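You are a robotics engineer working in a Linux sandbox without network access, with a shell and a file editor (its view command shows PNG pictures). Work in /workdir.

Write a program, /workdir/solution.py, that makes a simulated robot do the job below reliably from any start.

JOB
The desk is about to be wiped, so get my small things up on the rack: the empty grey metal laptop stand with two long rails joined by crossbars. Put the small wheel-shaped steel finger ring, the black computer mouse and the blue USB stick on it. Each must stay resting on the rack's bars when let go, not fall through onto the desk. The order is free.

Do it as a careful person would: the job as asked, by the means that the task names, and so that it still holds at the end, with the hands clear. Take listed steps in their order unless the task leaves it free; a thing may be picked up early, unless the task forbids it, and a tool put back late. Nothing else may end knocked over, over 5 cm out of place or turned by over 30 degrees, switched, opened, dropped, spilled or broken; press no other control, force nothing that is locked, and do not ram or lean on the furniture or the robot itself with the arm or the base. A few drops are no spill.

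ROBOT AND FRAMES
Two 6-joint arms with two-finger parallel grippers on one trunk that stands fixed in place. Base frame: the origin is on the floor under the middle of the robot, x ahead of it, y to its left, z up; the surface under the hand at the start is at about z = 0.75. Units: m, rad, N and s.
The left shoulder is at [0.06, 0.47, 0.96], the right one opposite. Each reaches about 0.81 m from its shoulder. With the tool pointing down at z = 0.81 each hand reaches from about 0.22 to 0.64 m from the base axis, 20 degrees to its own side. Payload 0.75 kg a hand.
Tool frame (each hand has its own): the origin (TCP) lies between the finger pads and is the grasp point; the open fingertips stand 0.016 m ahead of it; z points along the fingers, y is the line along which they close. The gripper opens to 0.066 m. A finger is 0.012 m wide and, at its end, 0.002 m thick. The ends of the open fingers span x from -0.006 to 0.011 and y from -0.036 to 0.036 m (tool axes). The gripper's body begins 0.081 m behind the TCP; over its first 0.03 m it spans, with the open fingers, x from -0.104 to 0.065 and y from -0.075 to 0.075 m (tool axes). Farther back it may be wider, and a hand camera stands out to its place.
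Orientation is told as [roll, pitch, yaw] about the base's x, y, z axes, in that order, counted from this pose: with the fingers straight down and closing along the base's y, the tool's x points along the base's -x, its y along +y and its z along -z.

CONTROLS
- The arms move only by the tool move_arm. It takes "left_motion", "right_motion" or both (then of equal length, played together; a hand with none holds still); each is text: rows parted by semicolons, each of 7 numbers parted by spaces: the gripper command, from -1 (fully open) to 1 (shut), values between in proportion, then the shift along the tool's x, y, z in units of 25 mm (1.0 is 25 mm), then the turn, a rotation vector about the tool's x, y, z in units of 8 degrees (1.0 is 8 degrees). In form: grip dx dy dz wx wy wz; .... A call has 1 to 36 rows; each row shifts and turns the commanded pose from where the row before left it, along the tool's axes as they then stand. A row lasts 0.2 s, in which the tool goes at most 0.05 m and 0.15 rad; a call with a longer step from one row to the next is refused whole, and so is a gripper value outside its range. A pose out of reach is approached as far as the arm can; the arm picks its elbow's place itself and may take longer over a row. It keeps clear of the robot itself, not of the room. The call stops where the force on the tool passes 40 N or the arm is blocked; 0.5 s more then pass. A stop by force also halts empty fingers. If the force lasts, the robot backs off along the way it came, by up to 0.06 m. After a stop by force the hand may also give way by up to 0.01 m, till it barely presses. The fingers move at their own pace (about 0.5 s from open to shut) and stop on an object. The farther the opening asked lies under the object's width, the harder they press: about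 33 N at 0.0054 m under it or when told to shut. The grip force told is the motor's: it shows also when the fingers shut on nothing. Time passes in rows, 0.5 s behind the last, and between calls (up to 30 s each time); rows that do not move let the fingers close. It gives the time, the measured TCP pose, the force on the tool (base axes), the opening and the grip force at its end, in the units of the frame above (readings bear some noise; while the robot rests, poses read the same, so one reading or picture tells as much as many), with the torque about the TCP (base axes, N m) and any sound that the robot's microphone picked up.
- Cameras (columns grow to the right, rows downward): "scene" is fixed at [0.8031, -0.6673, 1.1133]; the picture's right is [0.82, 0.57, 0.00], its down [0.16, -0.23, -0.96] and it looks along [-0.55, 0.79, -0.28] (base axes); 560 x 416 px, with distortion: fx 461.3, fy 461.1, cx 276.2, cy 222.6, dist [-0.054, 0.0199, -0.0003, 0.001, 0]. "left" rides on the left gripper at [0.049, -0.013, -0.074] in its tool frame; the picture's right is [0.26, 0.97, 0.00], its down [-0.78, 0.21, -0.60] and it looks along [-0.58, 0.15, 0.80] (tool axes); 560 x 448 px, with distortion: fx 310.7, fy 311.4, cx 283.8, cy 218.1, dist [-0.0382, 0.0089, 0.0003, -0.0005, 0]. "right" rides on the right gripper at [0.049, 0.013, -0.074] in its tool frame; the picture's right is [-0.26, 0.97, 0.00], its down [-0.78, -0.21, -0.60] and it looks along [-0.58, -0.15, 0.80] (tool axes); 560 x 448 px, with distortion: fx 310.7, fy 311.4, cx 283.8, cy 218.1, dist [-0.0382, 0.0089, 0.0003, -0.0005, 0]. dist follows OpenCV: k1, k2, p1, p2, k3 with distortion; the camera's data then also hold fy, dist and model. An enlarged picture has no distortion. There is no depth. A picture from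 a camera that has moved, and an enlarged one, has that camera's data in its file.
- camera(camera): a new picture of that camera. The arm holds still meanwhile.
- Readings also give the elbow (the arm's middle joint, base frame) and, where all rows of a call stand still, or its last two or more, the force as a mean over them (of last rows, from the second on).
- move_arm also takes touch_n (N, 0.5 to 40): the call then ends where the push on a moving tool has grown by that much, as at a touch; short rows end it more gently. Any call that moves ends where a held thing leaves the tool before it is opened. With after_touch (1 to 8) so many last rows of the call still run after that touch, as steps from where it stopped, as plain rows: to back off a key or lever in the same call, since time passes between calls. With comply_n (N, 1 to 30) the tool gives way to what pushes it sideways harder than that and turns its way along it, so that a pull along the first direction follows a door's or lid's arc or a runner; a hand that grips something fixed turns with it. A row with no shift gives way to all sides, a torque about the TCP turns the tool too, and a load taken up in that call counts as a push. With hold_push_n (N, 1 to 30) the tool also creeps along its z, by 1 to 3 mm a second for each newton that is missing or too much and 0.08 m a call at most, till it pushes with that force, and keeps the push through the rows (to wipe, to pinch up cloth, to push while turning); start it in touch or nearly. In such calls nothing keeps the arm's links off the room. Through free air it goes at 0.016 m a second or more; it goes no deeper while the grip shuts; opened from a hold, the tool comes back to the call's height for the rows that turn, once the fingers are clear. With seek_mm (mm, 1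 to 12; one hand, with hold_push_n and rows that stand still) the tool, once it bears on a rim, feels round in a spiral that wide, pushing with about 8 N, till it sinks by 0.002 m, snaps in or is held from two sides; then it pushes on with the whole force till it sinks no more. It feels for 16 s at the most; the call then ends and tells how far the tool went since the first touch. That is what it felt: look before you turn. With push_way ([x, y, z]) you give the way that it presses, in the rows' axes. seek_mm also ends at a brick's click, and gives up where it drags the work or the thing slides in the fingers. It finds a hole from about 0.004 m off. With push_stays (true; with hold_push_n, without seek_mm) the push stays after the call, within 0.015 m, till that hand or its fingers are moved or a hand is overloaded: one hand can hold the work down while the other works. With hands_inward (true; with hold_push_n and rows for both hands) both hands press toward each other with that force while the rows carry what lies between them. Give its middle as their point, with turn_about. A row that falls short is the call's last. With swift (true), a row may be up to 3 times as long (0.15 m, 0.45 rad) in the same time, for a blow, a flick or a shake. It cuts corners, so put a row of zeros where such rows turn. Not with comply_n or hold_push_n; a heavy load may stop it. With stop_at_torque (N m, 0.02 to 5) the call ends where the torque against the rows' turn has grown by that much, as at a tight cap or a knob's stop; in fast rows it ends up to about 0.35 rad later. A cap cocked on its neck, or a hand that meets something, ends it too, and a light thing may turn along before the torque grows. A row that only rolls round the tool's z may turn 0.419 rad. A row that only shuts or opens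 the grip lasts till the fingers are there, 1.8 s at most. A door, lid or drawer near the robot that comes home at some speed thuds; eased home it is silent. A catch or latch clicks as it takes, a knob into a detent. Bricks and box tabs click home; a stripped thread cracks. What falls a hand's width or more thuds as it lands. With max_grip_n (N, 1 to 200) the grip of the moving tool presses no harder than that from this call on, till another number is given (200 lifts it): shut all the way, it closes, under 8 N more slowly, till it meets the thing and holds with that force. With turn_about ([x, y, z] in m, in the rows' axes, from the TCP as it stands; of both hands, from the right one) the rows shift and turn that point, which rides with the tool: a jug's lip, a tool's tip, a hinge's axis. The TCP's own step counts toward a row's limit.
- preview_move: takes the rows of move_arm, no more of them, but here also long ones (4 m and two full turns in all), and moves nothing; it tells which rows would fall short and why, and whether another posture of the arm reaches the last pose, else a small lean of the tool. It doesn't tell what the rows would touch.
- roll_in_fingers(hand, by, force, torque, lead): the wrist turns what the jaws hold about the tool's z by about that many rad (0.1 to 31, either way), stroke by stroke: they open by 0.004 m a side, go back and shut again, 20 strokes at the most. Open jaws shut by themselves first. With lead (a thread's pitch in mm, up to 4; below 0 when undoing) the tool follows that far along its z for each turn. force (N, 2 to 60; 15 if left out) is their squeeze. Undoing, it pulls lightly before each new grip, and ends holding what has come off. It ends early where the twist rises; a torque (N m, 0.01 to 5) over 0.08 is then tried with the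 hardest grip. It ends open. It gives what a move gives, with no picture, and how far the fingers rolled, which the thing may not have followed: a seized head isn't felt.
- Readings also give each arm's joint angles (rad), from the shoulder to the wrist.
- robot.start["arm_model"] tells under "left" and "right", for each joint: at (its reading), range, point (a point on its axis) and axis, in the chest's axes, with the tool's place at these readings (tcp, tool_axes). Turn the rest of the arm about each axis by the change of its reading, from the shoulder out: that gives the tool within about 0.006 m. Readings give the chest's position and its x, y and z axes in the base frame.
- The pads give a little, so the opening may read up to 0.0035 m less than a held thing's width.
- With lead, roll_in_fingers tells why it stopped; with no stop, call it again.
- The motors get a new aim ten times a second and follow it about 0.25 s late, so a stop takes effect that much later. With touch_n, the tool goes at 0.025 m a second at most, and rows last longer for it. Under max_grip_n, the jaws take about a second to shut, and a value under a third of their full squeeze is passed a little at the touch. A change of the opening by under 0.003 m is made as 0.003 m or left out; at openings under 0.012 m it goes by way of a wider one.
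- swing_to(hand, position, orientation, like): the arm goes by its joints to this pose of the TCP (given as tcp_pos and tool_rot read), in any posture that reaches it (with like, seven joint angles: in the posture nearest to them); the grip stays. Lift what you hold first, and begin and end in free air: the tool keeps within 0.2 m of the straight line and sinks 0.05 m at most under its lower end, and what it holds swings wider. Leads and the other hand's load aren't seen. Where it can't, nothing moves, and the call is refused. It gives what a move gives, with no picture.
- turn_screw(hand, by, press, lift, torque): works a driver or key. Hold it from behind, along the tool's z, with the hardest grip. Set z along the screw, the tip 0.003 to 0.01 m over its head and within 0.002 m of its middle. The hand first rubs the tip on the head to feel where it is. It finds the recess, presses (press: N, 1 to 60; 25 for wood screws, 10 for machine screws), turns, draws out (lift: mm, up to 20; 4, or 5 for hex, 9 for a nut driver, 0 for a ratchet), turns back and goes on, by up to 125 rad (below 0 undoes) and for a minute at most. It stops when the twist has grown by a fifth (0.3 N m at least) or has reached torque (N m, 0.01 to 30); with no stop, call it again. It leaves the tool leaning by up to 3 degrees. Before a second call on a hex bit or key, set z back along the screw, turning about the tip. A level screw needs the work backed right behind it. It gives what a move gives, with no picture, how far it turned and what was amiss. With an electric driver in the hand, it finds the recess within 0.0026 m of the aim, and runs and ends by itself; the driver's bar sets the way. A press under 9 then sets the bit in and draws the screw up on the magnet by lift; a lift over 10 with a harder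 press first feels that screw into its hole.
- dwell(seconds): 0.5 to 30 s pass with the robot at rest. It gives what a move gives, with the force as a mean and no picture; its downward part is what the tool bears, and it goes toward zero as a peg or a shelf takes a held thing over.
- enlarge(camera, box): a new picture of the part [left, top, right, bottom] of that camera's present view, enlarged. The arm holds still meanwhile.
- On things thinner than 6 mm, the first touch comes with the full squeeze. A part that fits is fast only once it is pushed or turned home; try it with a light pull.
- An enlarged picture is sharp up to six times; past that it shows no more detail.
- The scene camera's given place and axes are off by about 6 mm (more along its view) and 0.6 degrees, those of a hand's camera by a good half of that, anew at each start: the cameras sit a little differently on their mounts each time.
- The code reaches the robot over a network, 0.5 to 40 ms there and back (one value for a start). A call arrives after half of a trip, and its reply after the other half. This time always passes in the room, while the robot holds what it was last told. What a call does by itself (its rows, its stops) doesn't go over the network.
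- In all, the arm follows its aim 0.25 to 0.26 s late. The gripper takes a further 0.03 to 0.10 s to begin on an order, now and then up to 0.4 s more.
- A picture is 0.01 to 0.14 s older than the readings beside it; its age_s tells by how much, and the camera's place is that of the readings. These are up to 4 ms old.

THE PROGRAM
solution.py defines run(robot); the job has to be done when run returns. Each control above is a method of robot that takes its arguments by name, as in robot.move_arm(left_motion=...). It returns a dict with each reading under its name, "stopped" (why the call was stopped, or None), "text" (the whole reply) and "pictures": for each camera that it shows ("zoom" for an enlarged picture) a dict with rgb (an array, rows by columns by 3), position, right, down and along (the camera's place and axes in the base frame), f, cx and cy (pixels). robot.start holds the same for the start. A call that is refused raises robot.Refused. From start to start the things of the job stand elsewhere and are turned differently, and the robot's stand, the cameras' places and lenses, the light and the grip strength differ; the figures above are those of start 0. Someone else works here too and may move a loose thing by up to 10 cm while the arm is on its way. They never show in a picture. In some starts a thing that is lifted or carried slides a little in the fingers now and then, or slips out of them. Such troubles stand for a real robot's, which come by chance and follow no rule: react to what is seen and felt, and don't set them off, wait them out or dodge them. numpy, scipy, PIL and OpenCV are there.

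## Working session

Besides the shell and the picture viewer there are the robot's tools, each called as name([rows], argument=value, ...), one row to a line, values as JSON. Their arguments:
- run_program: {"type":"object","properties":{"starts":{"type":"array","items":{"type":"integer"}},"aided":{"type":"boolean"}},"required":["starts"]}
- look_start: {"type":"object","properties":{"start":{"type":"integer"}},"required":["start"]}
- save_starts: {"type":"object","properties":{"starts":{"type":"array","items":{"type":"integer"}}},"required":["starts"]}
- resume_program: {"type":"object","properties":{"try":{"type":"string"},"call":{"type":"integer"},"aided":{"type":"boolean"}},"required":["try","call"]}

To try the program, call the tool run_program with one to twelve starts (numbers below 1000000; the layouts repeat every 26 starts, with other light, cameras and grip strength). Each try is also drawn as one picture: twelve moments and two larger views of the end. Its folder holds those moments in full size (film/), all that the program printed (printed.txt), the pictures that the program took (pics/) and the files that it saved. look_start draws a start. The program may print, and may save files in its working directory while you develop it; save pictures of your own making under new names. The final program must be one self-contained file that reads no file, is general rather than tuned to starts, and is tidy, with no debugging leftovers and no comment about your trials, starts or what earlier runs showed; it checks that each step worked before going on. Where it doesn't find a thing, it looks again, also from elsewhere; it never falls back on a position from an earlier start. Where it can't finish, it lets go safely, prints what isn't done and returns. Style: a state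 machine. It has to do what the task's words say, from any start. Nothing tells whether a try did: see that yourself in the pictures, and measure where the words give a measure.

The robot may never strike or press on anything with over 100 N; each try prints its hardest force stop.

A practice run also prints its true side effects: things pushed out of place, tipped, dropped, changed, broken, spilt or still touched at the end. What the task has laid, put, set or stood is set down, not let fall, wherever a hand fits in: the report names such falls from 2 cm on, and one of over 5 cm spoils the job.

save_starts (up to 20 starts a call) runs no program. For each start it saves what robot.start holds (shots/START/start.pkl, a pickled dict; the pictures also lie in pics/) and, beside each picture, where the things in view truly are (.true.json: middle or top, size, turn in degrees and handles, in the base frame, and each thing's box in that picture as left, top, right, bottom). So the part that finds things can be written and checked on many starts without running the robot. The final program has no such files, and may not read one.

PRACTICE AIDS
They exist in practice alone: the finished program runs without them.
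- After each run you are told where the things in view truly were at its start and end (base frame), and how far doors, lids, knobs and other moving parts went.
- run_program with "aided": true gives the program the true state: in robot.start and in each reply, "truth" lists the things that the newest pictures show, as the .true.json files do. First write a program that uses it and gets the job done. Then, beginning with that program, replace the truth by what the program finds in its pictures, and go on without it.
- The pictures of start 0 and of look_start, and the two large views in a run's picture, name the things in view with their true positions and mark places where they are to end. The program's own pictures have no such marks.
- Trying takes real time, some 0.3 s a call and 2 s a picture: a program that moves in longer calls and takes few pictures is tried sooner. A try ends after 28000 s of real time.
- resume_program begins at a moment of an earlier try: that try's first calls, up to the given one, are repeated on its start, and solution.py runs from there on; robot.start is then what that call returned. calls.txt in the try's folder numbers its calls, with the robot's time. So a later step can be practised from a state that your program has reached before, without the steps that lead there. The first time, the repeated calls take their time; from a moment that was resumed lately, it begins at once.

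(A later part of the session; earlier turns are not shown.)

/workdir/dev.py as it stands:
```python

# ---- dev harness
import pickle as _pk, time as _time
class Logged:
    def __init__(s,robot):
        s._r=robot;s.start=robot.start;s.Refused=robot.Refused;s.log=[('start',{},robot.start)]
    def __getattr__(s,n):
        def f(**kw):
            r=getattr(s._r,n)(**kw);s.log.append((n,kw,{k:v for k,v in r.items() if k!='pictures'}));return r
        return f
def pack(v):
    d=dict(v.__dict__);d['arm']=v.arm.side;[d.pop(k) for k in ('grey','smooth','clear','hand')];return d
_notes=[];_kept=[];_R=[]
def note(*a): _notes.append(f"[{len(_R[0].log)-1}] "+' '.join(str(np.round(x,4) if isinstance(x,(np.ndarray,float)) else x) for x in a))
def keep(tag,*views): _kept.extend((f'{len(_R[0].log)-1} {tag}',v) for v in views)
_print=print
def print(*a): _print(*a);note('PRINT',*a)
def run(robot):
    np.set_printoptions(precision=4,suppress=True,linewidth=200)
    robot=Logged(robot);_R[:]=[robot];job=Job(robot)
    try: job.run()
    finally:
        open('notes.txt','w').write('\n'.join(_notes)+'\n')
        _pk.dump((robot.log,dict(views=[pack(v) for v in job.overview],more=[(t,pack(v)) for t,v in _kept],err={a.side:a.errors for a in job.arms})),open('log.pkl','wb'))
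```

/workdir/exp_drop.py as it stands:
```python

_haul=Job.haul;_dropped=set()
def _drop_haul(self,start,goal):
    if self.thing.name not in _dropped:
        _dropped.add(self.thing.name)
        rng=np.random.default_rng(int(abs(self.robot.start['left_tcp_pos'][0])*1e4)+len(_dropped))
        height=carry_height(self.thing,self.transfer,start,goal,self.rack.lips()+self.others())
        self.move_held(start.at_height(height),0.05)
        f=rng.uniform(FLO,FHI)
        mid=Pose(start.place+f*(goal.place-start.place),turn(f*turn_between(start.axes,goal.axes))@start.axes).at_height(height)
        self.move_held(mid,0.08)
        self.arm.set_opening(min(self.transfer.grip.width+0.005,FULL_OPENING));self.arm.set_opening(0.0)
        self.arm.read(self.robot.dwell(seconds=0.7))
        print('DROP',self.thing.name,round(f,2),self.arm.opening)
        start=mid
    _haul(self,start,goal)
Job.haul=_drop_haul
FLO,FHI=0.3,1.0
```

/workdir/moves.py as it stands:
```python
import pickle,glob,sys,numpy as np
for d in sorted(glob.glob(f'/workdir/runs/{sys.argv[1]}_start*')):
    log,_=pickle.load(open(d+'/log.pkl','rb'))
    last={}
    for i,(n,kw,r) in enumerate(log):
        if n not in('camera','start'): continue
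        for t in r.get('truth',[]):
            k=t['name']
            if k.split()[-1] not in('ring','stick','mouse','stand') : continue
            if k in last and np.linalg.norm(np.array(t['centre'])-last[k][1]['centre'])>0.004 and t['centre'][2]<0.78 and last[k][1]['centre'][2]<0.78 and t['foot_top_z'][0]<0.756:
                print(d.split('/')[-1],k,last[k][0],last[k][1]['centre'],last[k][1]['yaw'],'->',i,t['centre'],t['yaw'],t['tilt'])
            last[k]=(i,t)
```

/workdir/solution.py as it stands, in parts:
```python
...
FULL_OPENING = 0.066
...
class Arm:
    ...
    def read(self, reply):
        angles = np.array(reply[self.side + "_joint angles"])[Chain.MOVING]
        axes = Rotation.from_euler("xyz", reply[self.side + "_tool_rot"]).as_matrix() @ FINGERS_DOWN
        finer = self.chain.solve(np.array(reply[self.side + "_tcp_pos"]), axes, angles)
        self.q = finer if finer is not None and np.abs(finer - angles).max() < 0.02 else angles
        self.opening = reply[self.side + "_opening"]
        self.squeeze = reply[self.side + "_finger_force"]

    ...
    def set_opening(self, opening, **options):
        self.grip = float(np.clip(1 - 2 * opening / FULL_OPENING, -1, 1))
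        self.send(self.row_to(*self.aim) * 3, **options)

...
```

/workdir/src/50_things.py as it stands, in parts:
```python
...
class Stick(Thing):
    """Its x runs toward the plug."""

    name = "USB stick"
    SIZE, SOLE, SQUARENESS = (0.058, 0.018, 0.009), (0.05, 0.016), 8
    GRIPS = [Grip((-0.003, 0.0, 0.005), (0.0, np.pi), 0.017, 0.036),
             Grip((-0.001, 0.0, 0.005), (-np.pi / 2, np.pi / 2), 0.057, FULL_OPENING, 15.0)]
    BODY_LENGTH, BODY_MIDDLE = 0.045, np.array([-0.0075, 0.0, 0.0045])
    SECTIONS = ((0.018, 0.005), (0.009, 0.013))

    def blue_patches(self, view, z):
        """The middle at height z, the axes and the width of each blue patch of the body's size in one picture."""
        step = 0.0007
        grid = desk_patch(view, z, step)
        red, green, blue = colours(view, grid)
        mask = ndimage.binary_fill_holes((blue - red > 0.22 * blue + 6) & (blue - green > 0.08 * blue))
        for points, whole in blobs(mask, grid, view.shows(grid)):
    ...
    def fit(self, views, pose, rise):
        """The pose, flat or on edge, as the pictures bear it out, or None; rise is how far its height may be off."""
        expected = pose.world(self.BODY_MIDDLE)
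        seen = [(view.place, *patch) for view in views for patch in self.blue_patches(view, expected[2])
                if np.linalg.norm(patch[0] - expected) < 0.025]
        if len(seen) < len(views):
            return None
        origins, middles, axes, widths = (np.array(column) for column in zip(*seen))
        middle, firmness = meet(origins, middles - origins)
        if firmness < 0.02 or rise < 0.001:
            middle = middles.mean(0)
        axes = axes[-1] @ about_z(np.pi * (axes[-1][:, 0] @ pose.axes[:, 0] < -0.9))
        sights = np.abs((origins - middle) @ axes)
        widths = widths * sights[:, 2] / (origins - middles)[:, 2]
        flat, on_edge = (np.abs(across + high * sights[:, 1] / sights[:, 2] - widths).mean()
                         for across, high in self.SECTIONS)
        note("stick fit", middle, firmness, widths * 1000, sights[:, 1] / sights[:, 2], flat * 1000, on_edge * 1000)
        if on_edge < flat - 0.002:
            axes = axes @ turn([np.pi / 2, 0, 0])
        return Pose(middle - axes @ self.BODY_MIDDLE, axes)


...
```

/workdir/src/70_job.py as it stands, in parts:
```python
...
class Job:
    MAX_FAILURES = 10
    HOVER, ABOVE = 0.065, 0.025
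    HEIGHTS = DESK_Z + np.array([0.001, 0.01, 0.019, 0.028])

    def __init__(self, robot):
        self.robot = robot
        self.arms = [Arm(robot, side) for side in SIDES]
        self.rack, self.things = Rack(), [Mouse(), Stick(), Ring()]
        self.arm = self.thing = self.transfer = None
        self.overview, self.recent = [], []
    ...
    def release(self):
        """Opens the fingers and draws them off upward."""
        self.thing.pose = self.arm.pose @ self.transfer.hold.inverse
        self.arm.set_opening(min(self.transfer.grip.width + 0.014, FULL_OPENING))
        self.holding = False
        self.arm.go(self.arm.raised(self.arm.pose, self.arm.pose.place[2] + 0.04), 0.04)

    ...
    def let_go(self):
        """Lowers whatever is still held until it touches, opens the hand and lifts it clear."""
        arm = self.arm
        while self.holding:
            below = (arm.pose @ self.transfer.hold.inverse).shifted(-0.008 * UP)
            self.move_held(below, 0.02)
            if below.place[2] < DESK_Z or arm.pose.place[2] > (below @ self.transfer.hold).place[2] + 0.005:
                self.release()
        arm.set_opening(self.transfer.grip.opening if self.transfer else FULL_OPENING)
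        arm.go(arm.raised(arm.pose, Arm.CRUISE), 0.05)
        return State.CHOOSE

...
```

```bash
cd /workdir; python - <<'EOF'
p='src/50_things.py';s=open(p).read()
s=s.replace("SECTIONS = ((0.018, 0.005), (0.009, 0.013))","SECTIONS = ((0.0176, 0.0067), (0.009, 0.013))")
s=s.replace("""note("stick fit", middle, firmness, widths * 1000, sights[:, 1] / sights[:, 2], flat * 1000, on_edge * 1000)""","""note("stick fit", middle, firmness, flat * 1000, on_edge * 1000)""")
open(p,'w').write(s)
p='src/70_job.py';s=open(p).read()
s=s.replace("""        arm.set_opening(self.transfer.grip.opening if self.transfer else FULL_OPENING)
""","""        if arm.grip == 1 and arm.opening > 0.003:
            arm.set_opening(arm.opening + self.SLACK)
""")
s=s.replace("self.arm.set_opening(min(self.transfer.grip.width + 0.014, FULL_OPENING))","self.arm.set_opening(self.transfer.grip.width + self.SLACK)")
s=s.replace("HOVER, ABOVE = 0.065, 0.025","HOVER, ABOVE, SLACK = 0.065, 0.025, 0.014")
open(p,'w').write(s)
EOF
cat src/[1-8]*.py dev.py exp_drop.py > solution.py; python -c "import solution"
```

```text
(no output)
```

run_program(starts=[26,27,32], aided=true)

```text
start 26: the program ran to its end; ended at 440 s after 373 calls; force stops 0; side effects: none; picture: runs/022_start26/film.png
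truly, at the start (base frame, m): steel finger ring middle [0.27, 0.282, 0.754], turned -94.0 degrees; laptop stand middle [0.364, 0.031, 0.766], turned -108.0 degrees; computer mouse middle [0.631, 0.199, 0.772], turned -73.0 degrees; usb stick middle [0.343, -0.22, 0.754], turned -154.0 degrees; grey felt coaster middle [0.48, -0.17, 0.752], turned -90.0 degrees; down-arrow key middle [0.56, 0.325, 0.778], slid to -0.0 (shut 0.0, open 0.004); back-arrow key middle [0.56, 0.344, 0.778], slid to -0.0 (shut 0.0, open 0.004); second control key middle [0.56, 0.363, 0.778], slid to -0.0 (shut 0.0, open 0.004); forward-arrow key middle [0.56, 0.303, 0.778], slid to -0.0 (shut 0.0, open 0.004); function key middle [0.56, 0.382, 0.778], slid to -0.0 (shut 0.0, open 0.004); earbud case lid middle [0.548, 0.076, 0.774], turned to -0.0 degrees (shut 0.0, open 105.0); second alt key middle [0.56, 0.401, 0.778], slid to -0.0 (shut 0.0, open 0.004); up-arrow key middle [0.579, 0.325, 0.78], slid to -0.0 (shut 0.0, open 0.004); second shift key middle [0.579, 0.351, 0.78], slid to -0.0 (shut 0.0, open 0.004); page-down key middle [0.579, 0.303, 0.78], slid to -0.0 (shut 0.0, open 0.004); slash key middle [0.579, 0.378, 0.78], slid to -0.0 (shut 0.0, open 0.004)
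truly, at the end (base frame, m): steel finger ring middle [0.331, 0.117, 0.771], turned -172.0 degrees; laptop stand middle [0.364, 0.031, 0.766], turned -108.0 degrees; computer mouse middle [0.401, 0.02, 0.787], turned -109.0 degrees; usb stick middle [0.3, -0.025, 0.769], turned 161.0 degrees; wooden wrist rest middle [0.494, 0.45, 0.762], turned -90.0 degrees; function key middle [0.56, 0.382, 0.778], slid to -0.0 (shut 0.0, open 0.004); second control key middle [0.56, 0.363, 0.778], slid to -0.0 (shut 0.0, open 0.004); second alt key middle [0.56, 0.401, 0.778], slid to -0.0 (shut 0.0, open 0.004); back-arrow key middle [0.56, 0.344, 0.778], slid to -0.0 (shut 0.0, open 0.004); down-arrow key middle [0.56, 0.325, 0.778], slid to -0.0 (shut 0.0, open 0.004); forward-arrow key middle [0.56, 0.303, 0.778], slid to -0.0 (shut 0.0, open 0.004); space bar middle [0.56, 0.47, 0.778], slid to -0.0 (shut 0.0, open 0.004); slash key middle [0.579, 0.378, 0.78], slid to -0.0 (shut 0.0, open 0.004); full-stop key middle [0.579, 0.397, 0.78], slid to -0.0 (shut 0.0, open 0.004); second shift key middle [0.579, 0.351, 0.78], slid to -0.0 (shut 0.0, open 0.004); comma key middle [0.579, 0.416, 0.78], slid to -0.0 (shut 0.0, open 0.004)
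truly, parts that move: down-arrow key slides from 0 (shut) to 4 (open) mm: -0 at the start, -0 to -0 on the way, -0 at the end; back-arrow key slides from 0 (shut) to 4 (open) mm: -0 at the start, -0 to -0 on the way, -0 at the end; second control key slides from 0 (shut) to 4 (open) mm: -0 at the start, -0 to -0 on the way, -0 at the end; forward-arrow key slides from 0 (shut) to 4 (open) mm: -0 at the start, -0 to -0 on the way, -0 at the end; function key slides from 0 (shut) to 4 (open) mm: -0 at the start, -0 to -0 on the way, -0 at the end; earbud case lid turns from 0 (shut) to 105 (open) degrees: -0 at the start, -0 to -0 on the way, -0 at the end; second alt key slides from 0 (shut) to 4 (open) mm: -0 at the start, -0 to -0 on the way, -0 at the end; up-arrow key slides from 0 (shut) to 4 (open) mm: -0 at the start, -0 to -0 on the way, -0 at the end
DROP mouse 0.98 0.0
CARRY: the mouse slipped out of the fingers
APPROACH: the USB stick is not where it was
DROP USB stick 0.86 0.0
CARRY: the USB stick slipped out of the fingers
DROP ring 0.57 0.0
CARRY: the ring slipped out of the fingers
The mouse is on the rack.
The USB stick is on the rack.
The ring is on the rack.

start 27: the program ran to its end; ended at 458 s after 371 calls; force stops 0; side effects: none; picture: runs/022_start27/film.png
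truly, at the start (base frame, m): steel finger ring middle [0.372, 0.213, 0.754], turned -172.0 degrees; laptop stand middle [0.41, 0.052, 0.766], turned -104.0 degrees; computer mouse middle [0.681, 0.249, 0.772], turned -73.0 degrees; usb stick middle [0.386, -0.114, 0.754], turned 114.0 degrees; forward-arrow key middle [0.61, 0.353, 0.778], slid to -0.0 (shut 0.0, open 0.004); down-arrow key middle [0.61, 0.375, 0.778], slid to -0.0 (shut 0.0, open 0.004); earbud case lid middle [0.598, 0.126, 0.774], turned to -0.0 degrees (shut 0.0, open 105.0); page-down key middle [0.629, 0.353, 0.78], slid to -0.0 (shut 0.0, open 0.004); back-arrow key middle [0.61, 0.394, 0.778], slid to -0.0 (shut 0.0, open 0.004); earbud case middle [0.598, 0.126, 0.761], turned -85.0 degrees; up-arrow key middle [0.629, 0.375, 0.78], slid to -0.0 (shut 0.0, open 0.004); page-up key middle [0.648, 0.353, 0.781], slid to -0.0 (shut 0.0, open 0.004); second control key middle [0.61, 0.413, 0.778], slid to -0.0 (shut 0.0, open 0.004); second shift key middle [0.629, 0.402, 0.78], slid to -0.0 (shut 0.0, open 0.004); function key middle [0.61, 0.432, 0.778], slid to -0.0 (shut 0.0, open 0.004); enter key middle [0.648, 0.387, 0.781], slid to -0.0 (shut 0.0, open 0.004)
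truly, at the end (base frame, m): steel finger ring middle [0.385, 0.132, 0.771], turned 76.0 degrees; laptop stand middle [0.41, 0.052, 0.766], turned -104.0 degrees; computer mouse middle [0.441, 0.045, 0.786], turned -104.0 degrees; usb stick middle [0.351, -0.011, 0.769], turned 166.0 degrees; wooden wrist rest middle [0.544, 0.5, 0.762], turned -90.0 degrees; forward-arrow key middle [0.61, 0.353, 0.778], slid to -0.0 (shut 0.0, open 0.004); up-arrow key middle [0.629, 0.375, 0.78], slid to -0.0 (shut 0.0, open 0.004); second shift key middle [0.629, 0.402, 0.78], slid to -0.0 (shut 0.0, open 0.004); page-down key middle [0.629, 0.353, 0.78], slid to -0.0 (shut 0.0, open 0.004); space bar middle [0.61, 0.521, 0.778], slid to -0.0 (shut 0.0, open 0.004); mouse back button middle [0.456, 0.065, 0.79], slid to -0.0 (shut 0.0, open 0.001); enter key middle [0.648, 0.387, 0.781], slid to -0.0 (shut 0.0, open 0.004); page-up key middle [0.648, 0.353, 0.781], slid to -0.0 (shut 0.0, open 0.004); mouse forward button middle [0.472, 0.061, 0.787], slid to -0.0 (shut 0.0, open 0.001); grey felt coaster middle [0.53, -0.12, 0.752], turned -90.0 degrees; main mouse button middle [0.476, 0.051, 0.791], slid to -0.0 (shut 0.0, open 0.001)
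truly, parts that move: forward-arrow key slides from 0 (shut) to 4 (open) mm: -0 at the start, -0 to -0 on the way, -0 at the end; down-arrow key slides from 0 (shut) to 4 (open) mm: -0 at the start, -0 to -0 on the way, -0 at the end; earbud case lid turns from 0 (shut) to 105 (open) degrees: -0 at the start, -0 to -0 on the way, -0 at the end; page-down key slides from 0 (shut) to 4 (open) mm: -0 at the start, -0 to -0 on the way, -0 at the end; back-arrow key slides from 0 (shut) to 4 (open) mm: -0 at the start, -0 to -0 on the way, -0 at the end; up-arrow key slides from 0 (shut) to 4 (open) mm: -0 at the start, -0 to -0 on the way, -0 at the end; page-up key slides from 0 (shut) to 4 (open) mm: -0 at the start, -0 to -0 on the way, -0 at the end; second control key slides from 0 (shut) to 4 (open) mm: -0 at the start, -0 to -0 on the way, -0 at the end
DROP mouse 0.35 0.0
CARRY: the mouse slipped out of the fingers
DROP USB stick 0.72 0.0
CARRY: the USB stick slipped out of the fingers
DROP ring 0.59 0.0
CARRY: the ring slipped out of the fingers
The mouse is on the rack.
The USB stick is on the rack.
The ring is on the rack.

start 32: the program ran to its end; ended at 447 s after 386 calls; force stops 0; side effects: usb stick tipped; picture: runs/022_start32/film.png
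truly, at the start (base frame, m): steel finger ring middle [0.347, 0.24, 0.754], turned -121.0 degrees; laptop stand middle [0.381, 0.03, 0.766], turned -90.0 degrees; computer mouse middle [0.617, 0.233, 0.772], turned 89.0 degrees; usb stick middle [0.333, -0.218, 0.754], turned 9.0 degrees; grey felt coaster middle [0.48, -0.17, 0.752], turned -90.0 degrees; forward-arrow key middle [0.56, 0.303, 0.778], slid to -0.0 (shut 0.0, open 0.004); down-arrow key middle [0.56, 0.325, 0.778], slid to -0.0 (shut 0.0, open 0.004); main mouse button middle [0.584, 0.219, 0.775], slid to -0.0 (shut 0.0, open 0.001); mouse wheel middle [0.586, 0.233, 0.775], turned to -0.0 degrees (shut 0.0, open 360.0); second mouse button middle [0.584, 0.248, 0.775], slid to -0.0 (shut 0.0, open 0.001); page-down key middle [0.579, 0.303, 0.78], slid to -0.0 (shut 0.0, open 0.004); back-arrow key middle [0.56, 0.344, 0.778], slid to -0.0 (shut 0.0, open 0.004); mouse forward button middle [0.591, 0.21, 0.77], slid to -0.0 (shut 0.0, open 0.001); earbud case lid middle [0.548, 0.076, 0.774], turned to -0.0 degrees (shut 0.0, open 105.0); up-arrow key middle [0.579, 0.325, 0.78], slid to -0.0 (shut 0.0, open 0.004); second control key middle [0.56, 0.363, 0.778], slid to -0.0 (shut 0.0, open 0.004)
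truly, at the end (base frame, m): steel finger ring middle [0.321, 0.1, 0.768], turned -90.0 degrees; laptop stand middle [0.381, 0.03, 0.766], turned -90.0 degrees; computer mouse middle [0.418, 0.028, 0.787], turned 90.0 degrees; usb stick middle [0.332, -0.038, 0.769], turned -1.0 degrees; wooden wrist rest middle [0.494, 0.45, 0.762], turned -90.0 degrees; function key middle [0.56, 0.382, 0.778], slid to -0.0 (shut 0.0, open 0.004); second control key middle [0.56, 0.363, 0.778], slid to -0.0 (shut 0.0, open 0.004); second alt key middle [0.56, 0.401, 0.778], slid to -0.0 (shut 0.0, open 0.004); back-arrow key middle [0.56, 0.344, 0.778], slid to -0.0 (shut 0.0, open 0.004); down-arrow key middle [0.56, 0.325, 0.778], slid to -0.0 (shut 0.0, open 0.004); forward-arrow key middle [0.56, 0.303, 0.778], slid to -0.0 (shut 0.0, open 0.004); space bar middle [0.56, 0.47, 0.778], slid to -0.0 (shut 0.0, open 0.004); slash key middle [0.579, 0.378, 0.78], slid to -0.0 (shut 0.0, open 0.004); full-stop key middle [0.579, 0.397, 0.78], slid to -0.0 (shut 0.0, open 0.004); second shift key middle [0.579, 0.351, 0.78], slid to -0.0 (shut 0.0, open 0.004); comma key middle [0.579, 0.416, 0.78], slid to -0.0 (shut 0.0, open 0.004)
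truly, parts that move: forward-arrow key slides from 0 (shut) to 4 (open) mm: -0 at the start, -0 to -0 on the way, -0 at the end; down-arrow key slides from 0 (shut) to 4 (open) mm: -0 at the start, -0 to -0 on the way, -0 at the end; main mouse button slides from 0 (shut) to 1 (open) mm: -0 at the start, -0 to -0 on the way, -0 at the end; mouse wheel turns from 0 (shut) to 360 (open) degrees: -0 at the start, -0 to -0 on the way, 0 at the end; second mouse button slides from 0 (shut) to 1 (open) mm: -0 at the start, -0 to -0 on the way, -0 at the end; page-down key slides from 0 (shut) to 4 (open) mm: -0 at the start, -0 to -0 on the way, -0 at the end; back-arrow key slides from 0 (shut) to 4 (open) mm: -0 at the start, -0 to -0 on the way, -0 at the end; mouse forward button slides from 0 (shut) to 1 (open) mm: -0 at the start, -0 to -0 on the way, -0 at the end
DROP mouse 0.44 0.0
CARRY: the mouse slipped out of the fingers
DROP USB stick 0.9 0.0
CARRY: the USB stick slipped out of the fingers
DROP ring 0.6 0.0
CARRY: the ring slipped out of the fingers
The mouse is on the rack.
The USB stick is on the rack.
The ring is on the rack.
```

```bash
cd /workdir && ls && wc -l src/*.py && cat final.py && cat build.sh
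```

```text
an1.py
an2.py
an3.py
an4.py
ba.py
base.py
build.sh
dev.py
exp2.py
exp3.py
exp_drop.py
explore1.py
final.py
grips.py
jlog.py
kin.py
mont.py
mouse_marks.pkl
moves.py
mtest.py
mviews.pkl
mviews.py
off.py
pics
pics.py
plan_survey.py
runs
shots
slides.py
solution.py
src
start0
summ.py
t.py
trace.py
v
vox.pkl
  259 src/10_geometry.py
  182 src/20_arm.py
  152 src/30_calib.py
  108 src/40_outline.py
  381 src/50_things.py
  144 src/60_plan.py
  352 src/70_job.py
 1578 total
import ast,glob,subprocess,sys
src=''.join(open(f).read() for f in sorted(glob.glob('/workdir/src/[0-8]*.py')))
drop=set()
for n in ast.walk(ast.parse(src)):
    if isinstance(n,ast.Expr) and isinstance(n.value,ast.Call) and getattr(n.value.func,'id','') in('note','keep'):
        drop|=set(range(n.lineno,n.end_lineno+1))
out=''.join(l for i,l in enumerate(src.splitlines(True),1) if i not in drop)
open('/workdir/solution.py','w').write(out)
ast.parse(out);assert 'note(' not in out and 'keep(' not in out
print(len(out.splitlines()),'lines; longest',max(map(len,out.splitlines())))
cd /workdir; cat src/[1-8]*.py dev.py > solution.py; python -c "import solution"
```

```bash
cd /workdir && cat src/70_job.py
```

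```text
# ---------------------------------------------------------------- the job, as a state machine

class State(Enum):
    CALIBRATE = auto()
    FIND_RACK = auto()
    CHOOSE = auto()
    FIND = auto()
    DRAG = auto()
    APPROACH = auto()
    GRASP = auto()
    CARRY = auto()
    SET_DOWN = auto()
    VERIFY = auto()
    INSPECT = auto()
    PUT_BACK = auto()
    LET_GO = auto()
    FINISH = auto()
    END = auto()


class Job:
    MAX_FAILURES = 10
    HOVER, ABOVE, SLACK = 0.065, 0.025, 0.014
    HEIGHTS = DESK_Z + np.array([0.001, 0.01, 0.019, 0.028])

    def __init__(self, robot):
        self.robot = robot
        self.arms = [Arm(robot, side) for side in SIDES]
        self.rack, self.things = Rack(), [Mouse(), Stick(), Ring()]
        self.arm = self.thing = self.transfer = None
        self.overview, self.recent = [], []
        self.calibrated = self.holding = False
        self.setbacks = 0

    def run(self):
        state = State.CALIBRATE
        while state is not State.END:
            note("--", state.name)
            try:
                state = getattr(self, state.name.lower())()
            except (Trouble, self.robot.Refused) as trouble:
                print(f"{state.name}: {trouble}")
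                state = self.after_trouble(state)

    def after_trouble(self, state):
        """Counts a failure, and gives the state that deals with it."""
        if state is State.FINISH:
            return State.END
        if state in (State.CALIBRATE, State.FIND_RACK, State.LET_GO):
            self.setbacks += 1
        else:
            self.thing.failures += 1
            self.thing.placed = False
        if state in (State.GRASP, State.CARRY, State.SET_DOWN):
            self.thing.failed_transfers.append(self.transfer)
        self.recent = self.recent[:1]
        if state is State.LET_GO:
            return State.FINISH if self.setbacks > self.MAX_FAILURES else State.LET_GO
        return State.PUT_BACK if self.holding and state is not State.PUT_BACK else State.LET_GO

    # ------------------------------------------------------------ looking

    def use(self, arm, opening=FULL_OPENING):
        """Takes up an arm, with the other one out of its way."""
        for other in self.arms:
            if other is not arm:
                self.arm = other
                other.park()
        self.arm = arm
        arm.set_opening(opening)

    def look(self):
        self.recent = [self.arm.look()] + self.recent[:7]
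        return self.recent[0]

    def close_up(self, thing, pose):
        """An enlarged picture of the place where a thing is expected."""
        view, box = self.look(), thing.box(pose)
        zoom = self.arm.zoom(view, Box(pose, np.array(box.low) - 0.008, np.array(box.high) + 0.008).points(1.0))
        keep(thing.name, view, zoom or view)
        return zoom or view

    def sweep(self):
        """Pictures of the whole desk, from both hands; each further sweep takes them from slightly other places."""
        twist = 0.12 * np.sin(len(self.overview) / len(SURVEY))
        views = []
        for arm in self.arms:
            self.use(arm)
            for x, y, z, yaw, lean, bank in SURVEY:
                axes = hand_axes(yaw * arm.sign + twist, lean, bank * arm.sign)
                arm.travel(arm.raised(Pose(np.array([x, y * arm.sign, z]), axes), z))
                views.append(self.look())
        self.overview = self.overview + views
        return views

    def look_around(self, place):
        """Pictures of the surroundings of a place."""
        views = []
        for angle in np.arange(6) * np.pi / 3:
            lookouts = plan_lookouts(self.arms, (place + 0.085 * heading(angle)) * [1, 1, 0] + (DESK_Z + 0.04) * UP)
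            if lookouts:
                self.use(lookouts[0])
                self.arm.travel(lookouts[1][0])
                views.append(self.look())
                keep("around", views[-1])
        return views

    def examine(self, thing, guess):
        """The thing's pose, from two close looks at where it is thought to be, or None."""
        lookouts = plan_lookouts(self.arms, guess.world(thing.SIZE[2] / 2 * UP))
        if not lookouts:
            return None
        self.use(lookouts[0])
        views = []
        for hand in lookouts[1]:
            self.arm.travel(hand)
            views.append(self.close_up(thing, guess))
        return thing.fit(views, guess, 0.004)

    def candidates(self, thing):
        """Lists of places where a thing may be: as last seen, in the newest pictures, around there, anywhere."""
        if thing.pose:
            yield [thing.pose]
            for _ in range(2):
                yield thing.guesses(self.recent[:4], self.HEIGHTS)[:1]
            yield thing.guesses(self.look_around(thing.pose.place), self.HEIGHTS)[:3]
        yield thing.guesses(self.sweep(), self.HEIGHTS)[:4]

    def locate(self, thing):
        tried = []
        for guess in itertools.chain.from_iterable(self.candidates(thing)):
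            if all(np.linalg.norm(guess.place - place) > 0.003 for place in tried):
                note("guess", guess.place, np.degrees(guess.yaw))
                tried.append(guess.place)
                pose = self.examine(thing, guess)
                if pose:
                    thing.pose = pose
                    return
        thing.failures += 2
        raise Trouble(f"the {thing.name} was not found")

    def confirm_rack(self, views, pose):
        """Checks that the rack still stands where it was seen, behind the thing at this pose."""
        hiding = [self.thing.box(pose), *self.others()]
        if not self.rack.confirm([view.without(hiding) for view in views]):
            self.rack.lost = True
            raise Trouble("the rack is not where it was")

    def others(self):
        return [other.box(other.pose) for other in self.things if other is not self.thing and other.pose]

    # ------------------------------------------------------------ handling

    def move_held(self, pose, speed):
        """Brings the held thing to a pose, and checks that it is still there."""
        try:
            self.arm.go(pose @ self.transfer.hold, speed)
        finally:
            self.note_loss()
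        if not self.holding:
            raise Trouble(f"the {self.thing.name} slipped out of the fingers")

    def note_loss(self):
        """If the fingers have shut on nothing, the thing is taken to lie below them."""
        if self.holding and self.arm.opening < 0.4 * self.transfer.grip.width:
            self.holding = False
            below = self.arm.pose @ self.transfer.hold.inverse
            self.thing.pose = Pose.level(*below.place[:2], DESK_Z + 0.005, below.yaw)

    def haul(self, start, goal):
        """Lifts the held thing and takes it to above a goal."""
        height = carry_height(self.thing, self.transfer, start, goal, self.rack.lips() + self.others())
        note("height", height)
        self.move_held(start.at_height(height), 0.05)
        keep("lifted", self.arm.look())
        self.move_held(goal.at_height(height), 0.08)

    def lower(self, goal):
        """Sets the held thing down from above a goal."""
        hand = goal @ self.transfer.hold
        self.move_held(goal.shifted(0.01 * UP), 0.04)
        self.arm.nudge(hand.shifted(0.007 * UP))
        note("   above", (self.arm.pose.place - hand.place) * 1000)
        self.move_held(goal, 0.02)
        note("   down", (self.arm.pose.place - hand.place) * 1000)
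        if self.arm.pose.place[2] > hand.place[2] + 0.0035:
            self.arm.nudge(hand)
            note("   nudged", (self.arm.pose.place - hand.place) * 1000)

    def release(self):
        """Opens the fingers and draws them off upward."""
        self.thing.pose = self.arm.pose @ self.transfer.hold.inverse
        self.arm.set_opening(self.transfer.grip.width + self.SLACK)
        self.holding = False
        self.arm.go(self.arm.raised(self.arm.pose, self.arm.pose.place[2] + 0.04), 0.04)

    # ------------------------------------------------------------ the states

    def calibrate(self):
        self.sweep()
        self.arm.park()
        for gate in (0.06, 0.02):
            sightings = calibrate_arms(self.arms, self.overview, gate)
        note(sightings)
        if min(sightings) < 200:
            raise Trouble("the hands' cameras could not be calibrated")
        self.calibrated = True
        for thing in self.things:
            thing.pose = next(iter(thing.guesses(self.overview, [DESK_Z])), None)
        return State.FIND_RACK

    def find_rack(self):
        views = self.sweep() if self.rack.pose or self.setbacks else self.overview
        pose = self.rack.fit(views, self.rack.guess(views))
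        if pose is None:
            raise Trouble("the rack was not found")
        self.rack.pose, self.rack.lost = pose, False
        return State.CHOOSE

    def choose(self):
        if self.setbacks > 3:
            return State.FINISH
        if not self.calibrated:
            return State.CALIBRATE
        if self.rack.lost:
            return State.FIND_RACK
        waiting = [thing for thing in self.things if not thing.placed and thing.failures < self.MAX_FAILURES]
        if not waiting:
            return State.INSPECT
        self.thing = min(waiting, key=lambda thing: thing.failures // 4)
        return State.FIND

    def find(self):
        thing = self.thing
        self.locate(thing)
        if self.rack.bears(thing):
            return State.VERIFY
        self.transfer, cost = plan_transfer(self.arms, thing, self.rack, self.others())
        if thing.DRAGGABLE and (thing.pose.tilt > 1 or cost > 8 + 2 * thing.failures):
            return State.DRAG
        if self.transfer is None:
            raise Trouble(f"no hand can take the {thing.name} from where it lies to the rack")
        return State.APPROACH

    def drag(self):
        """Draws a thing that is hemmed in, or stands on edge, to where the fingers can take it."""
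        thing, arm = self.thing, self.arm
        start, shift = plan_drag(arm, thing, [SHELF, *self.rack.parts(), *self.others()])
        arm.set_opening(0.0, max_grip_n=thing.SQUEEZE)
        arm.travel(start.shifted(0.04 * UP))
        arm.settle(start.shifted(0.012 * UP), 0.04)
        arm.go(start, 0.02)
        note("   pressed", (arm.pose.place - start.place) * 1000)
        arm.go(start.shifted(shift), 0.03)
        note("   dragged", (arm.pose.place - start.place - shift) * 1000)
        arm.go(arm.raised(arm.pose, Arm.CRUISE), 0.06)
        thing.pose, self.recent = thing.pose.shifted(shift), []
        thing.failures += 1
        return State.CHOOSE

    def approach(self):
        thing, (arm, grip, hold, _) = self.thing, self.transfer
        self.use(arm, grip.opening)
        pick = thing.pose @ hold
        arm.travel(pick.shifted(-self.HOVER * pick.axes[:, 2]))
        for last in (False, True):
            pose = thing.fit([self.close_up(thing, thing.pose)], thing.pose, 1e-4)
            if pose is None:
                raise Trouble(f"the {thing.name} is not where it was")
            thing.pose = pose
            if not last:
                arm.settle((pose @ hold).shifted(self.ABOVE * UP), 0.05)
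        return State.GRASP

    def grasp(self):
        thing, (arm, grip, hold, _) = self.thing, self.transfer
        pick = thing.pose @ hold
        arm.settle(pick.shifted(0.01 * UP), 0.03, nudges=1)
        if arm.settle(pick, 0.02) > 0.004:
            raise Trouble(f"the fingers did not get down around the {thing.name}")
        arm.set_opening(0.0, max_grip_n=thing.SQUEEZE)
        arm.read(self.robot.dwell(seconds=0.7))
        note("closed", arm.opening, arm.squeeze, (arm.pose.place - pick.place) * 1000)
        keep("closed", arm.look())
        if abs(arm.opening - grip.width) > 0.005:
            raise Trouble(f"the fingers did not close on the {thing.name}")
        miss = pick.local(arm.pose.place) * [1, 0, 1]
        self.transfer = self.transfer._replace(hold=Pose(hold.world(miss), hold.axes))
        self.holding = True
        return State.CARRY

    def carry(self):
        self.haul(self.thing.pose, self.rack.pose @ self.transfer.goal)
        view = self.look()
        keep("carried", view)
        note("carried", self.arm.opening, self.arm.squeeze)
        self.confirm_rack([view], view.hand @ self.transfer.hold.inverse)
        return State.SET_DOWN

    def set_down(self):
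        self.lower(self.rack.pose @ self.transfer.goal)
        keep("down", self.arm.look())
        self.release()
        return State.VERIFY

    def verify(self):
        self.recent = []
        self.locate(self.thing)
        if not self.rack.bears(self.thing):
            raise Trouble(f"the {self.thing.name} does not rest firmly on the rack")
        self.confirm_rack(self.recent[:2], self.thing.pose)
        self.thing.placed = True
        return State.CHOOSE

    def inspect(self):
        """Looks once more at the things that were placed before the last one."""
        for thing in [thing for thing in self.things if thing.placed and thing is not self.thing]:
            self.thing = thing
            self.verify()
        return State.FINISH

    def put_back(self):
        self.haul(self.arm.pose @ self.transfer.hold.inverse, self.thing.pose)
        self.lower(self.thing.pose)
        self.release()
        return State.CHOOSE

    def let_go(self):
        """Lowers whatever is still held until it touches, opens the hand and lifts it clear."""
        arm = self.arm
        while self.holding:
            below = (arm.pose @ self.transfer.hold.inverse).shifted(-0.008 * UP)
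            self.move_held(below, 0.02)
            if below.place[2] < DESK_Z or arm.pose.place[2] > (below @ self.transfer.hold).place[2] + 0.005:
                self.release()
        if arm.grip == 1 and arm.opening > 0.003:
            arm.set_opening(arm.opening + self.SLACK)
        arm.go(arm.raised(arm.pose, Arm.CRUISE), 0.05)
        return State.CHOOSE

    def finish(self):
        for thing in self.things:
            print(f"The {thing.name} is {'on' if thing.placed else 'NOT on'} the rack.")
        for arm in self.arms:
            arm.park()
        return State.END


def run(robot):
    Job(robot).run()
```

```bash
cd /workdir && ls runs | tail -5 && python moves.py 022 | head -80; grep -n -E "DRAG|pressed|dragged|:" runs/022_start32/printed.txt | head -60
```

```text
021_start104
021_start118
022_start26
022_start27
022_start32
022_start26 usb stick 132 [0.343, -0.22, 0.754] -154.0 -> 138 [0.378, -0.17, 0.754] -166.0 0
022_start26 usb stick 199 [0.379, -0.169, 0.755] -166.0 -> 210 [0.29, -0.088, 0.754] 134.0 0
022_start26 steel finger ring 296 [0.27, 0.282, 0.754] -94.0 -> 307 [0.312, 0.184, 0.754] -122.0 0
022_start27 computer mouse 93 [0.679, 0.25, 0.772] -73.0 -> 104 [0.595, 0.182, 0.772] -85.0 0
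022_start27 usb stick 181 [0.386, -0.114, 0.754] 114.0 -> 192 [0.357, -0.037, 0.754] 172.0 0
022_start27 usb stick 196 [0.357, -0.037, 0.754] 172.0 -> 209 [0.346, -0.071, 0.754] 174.0 0
022_start27 steel finger ring 286 [0.372, 0.214, 0.754] -173.0 -> 297 [0.38, 0.173, 0.754] 180.0 0
022_start32 computer mouse 94 [0.617, 0.234, 0.772] 90.0 -> 105 [0.528, 0.141, 0.772] 81.0 0
022_start32 usb stick 178 [0.333, -0.216, 0.755] 9.0 -> 189 [0.338, -0.073, 0.759] -6.0 90
022_start32 usb stick 193 [0.338, -0.073, 0.759] -6.0 -> 207 [0.337, -0.083, 0.754] -5.0 180
022_start32 usb stick 220 [0.337, -0.083, 0.754] -5.0 -> 231 [0.338, -0.12, 0.754] -5.0 180
022_start32 steel finger ring 302 [0.348, 0.239, 0.755] -121.0 -> 313 [0.337, 0.154, 0.754] -120.0 0
2:CARRY: the mouse slipped out of the fingers
4:CARRY: the USB stick slipped out of the fingers
6:CARRY: the ring slipped out of the fingers
```

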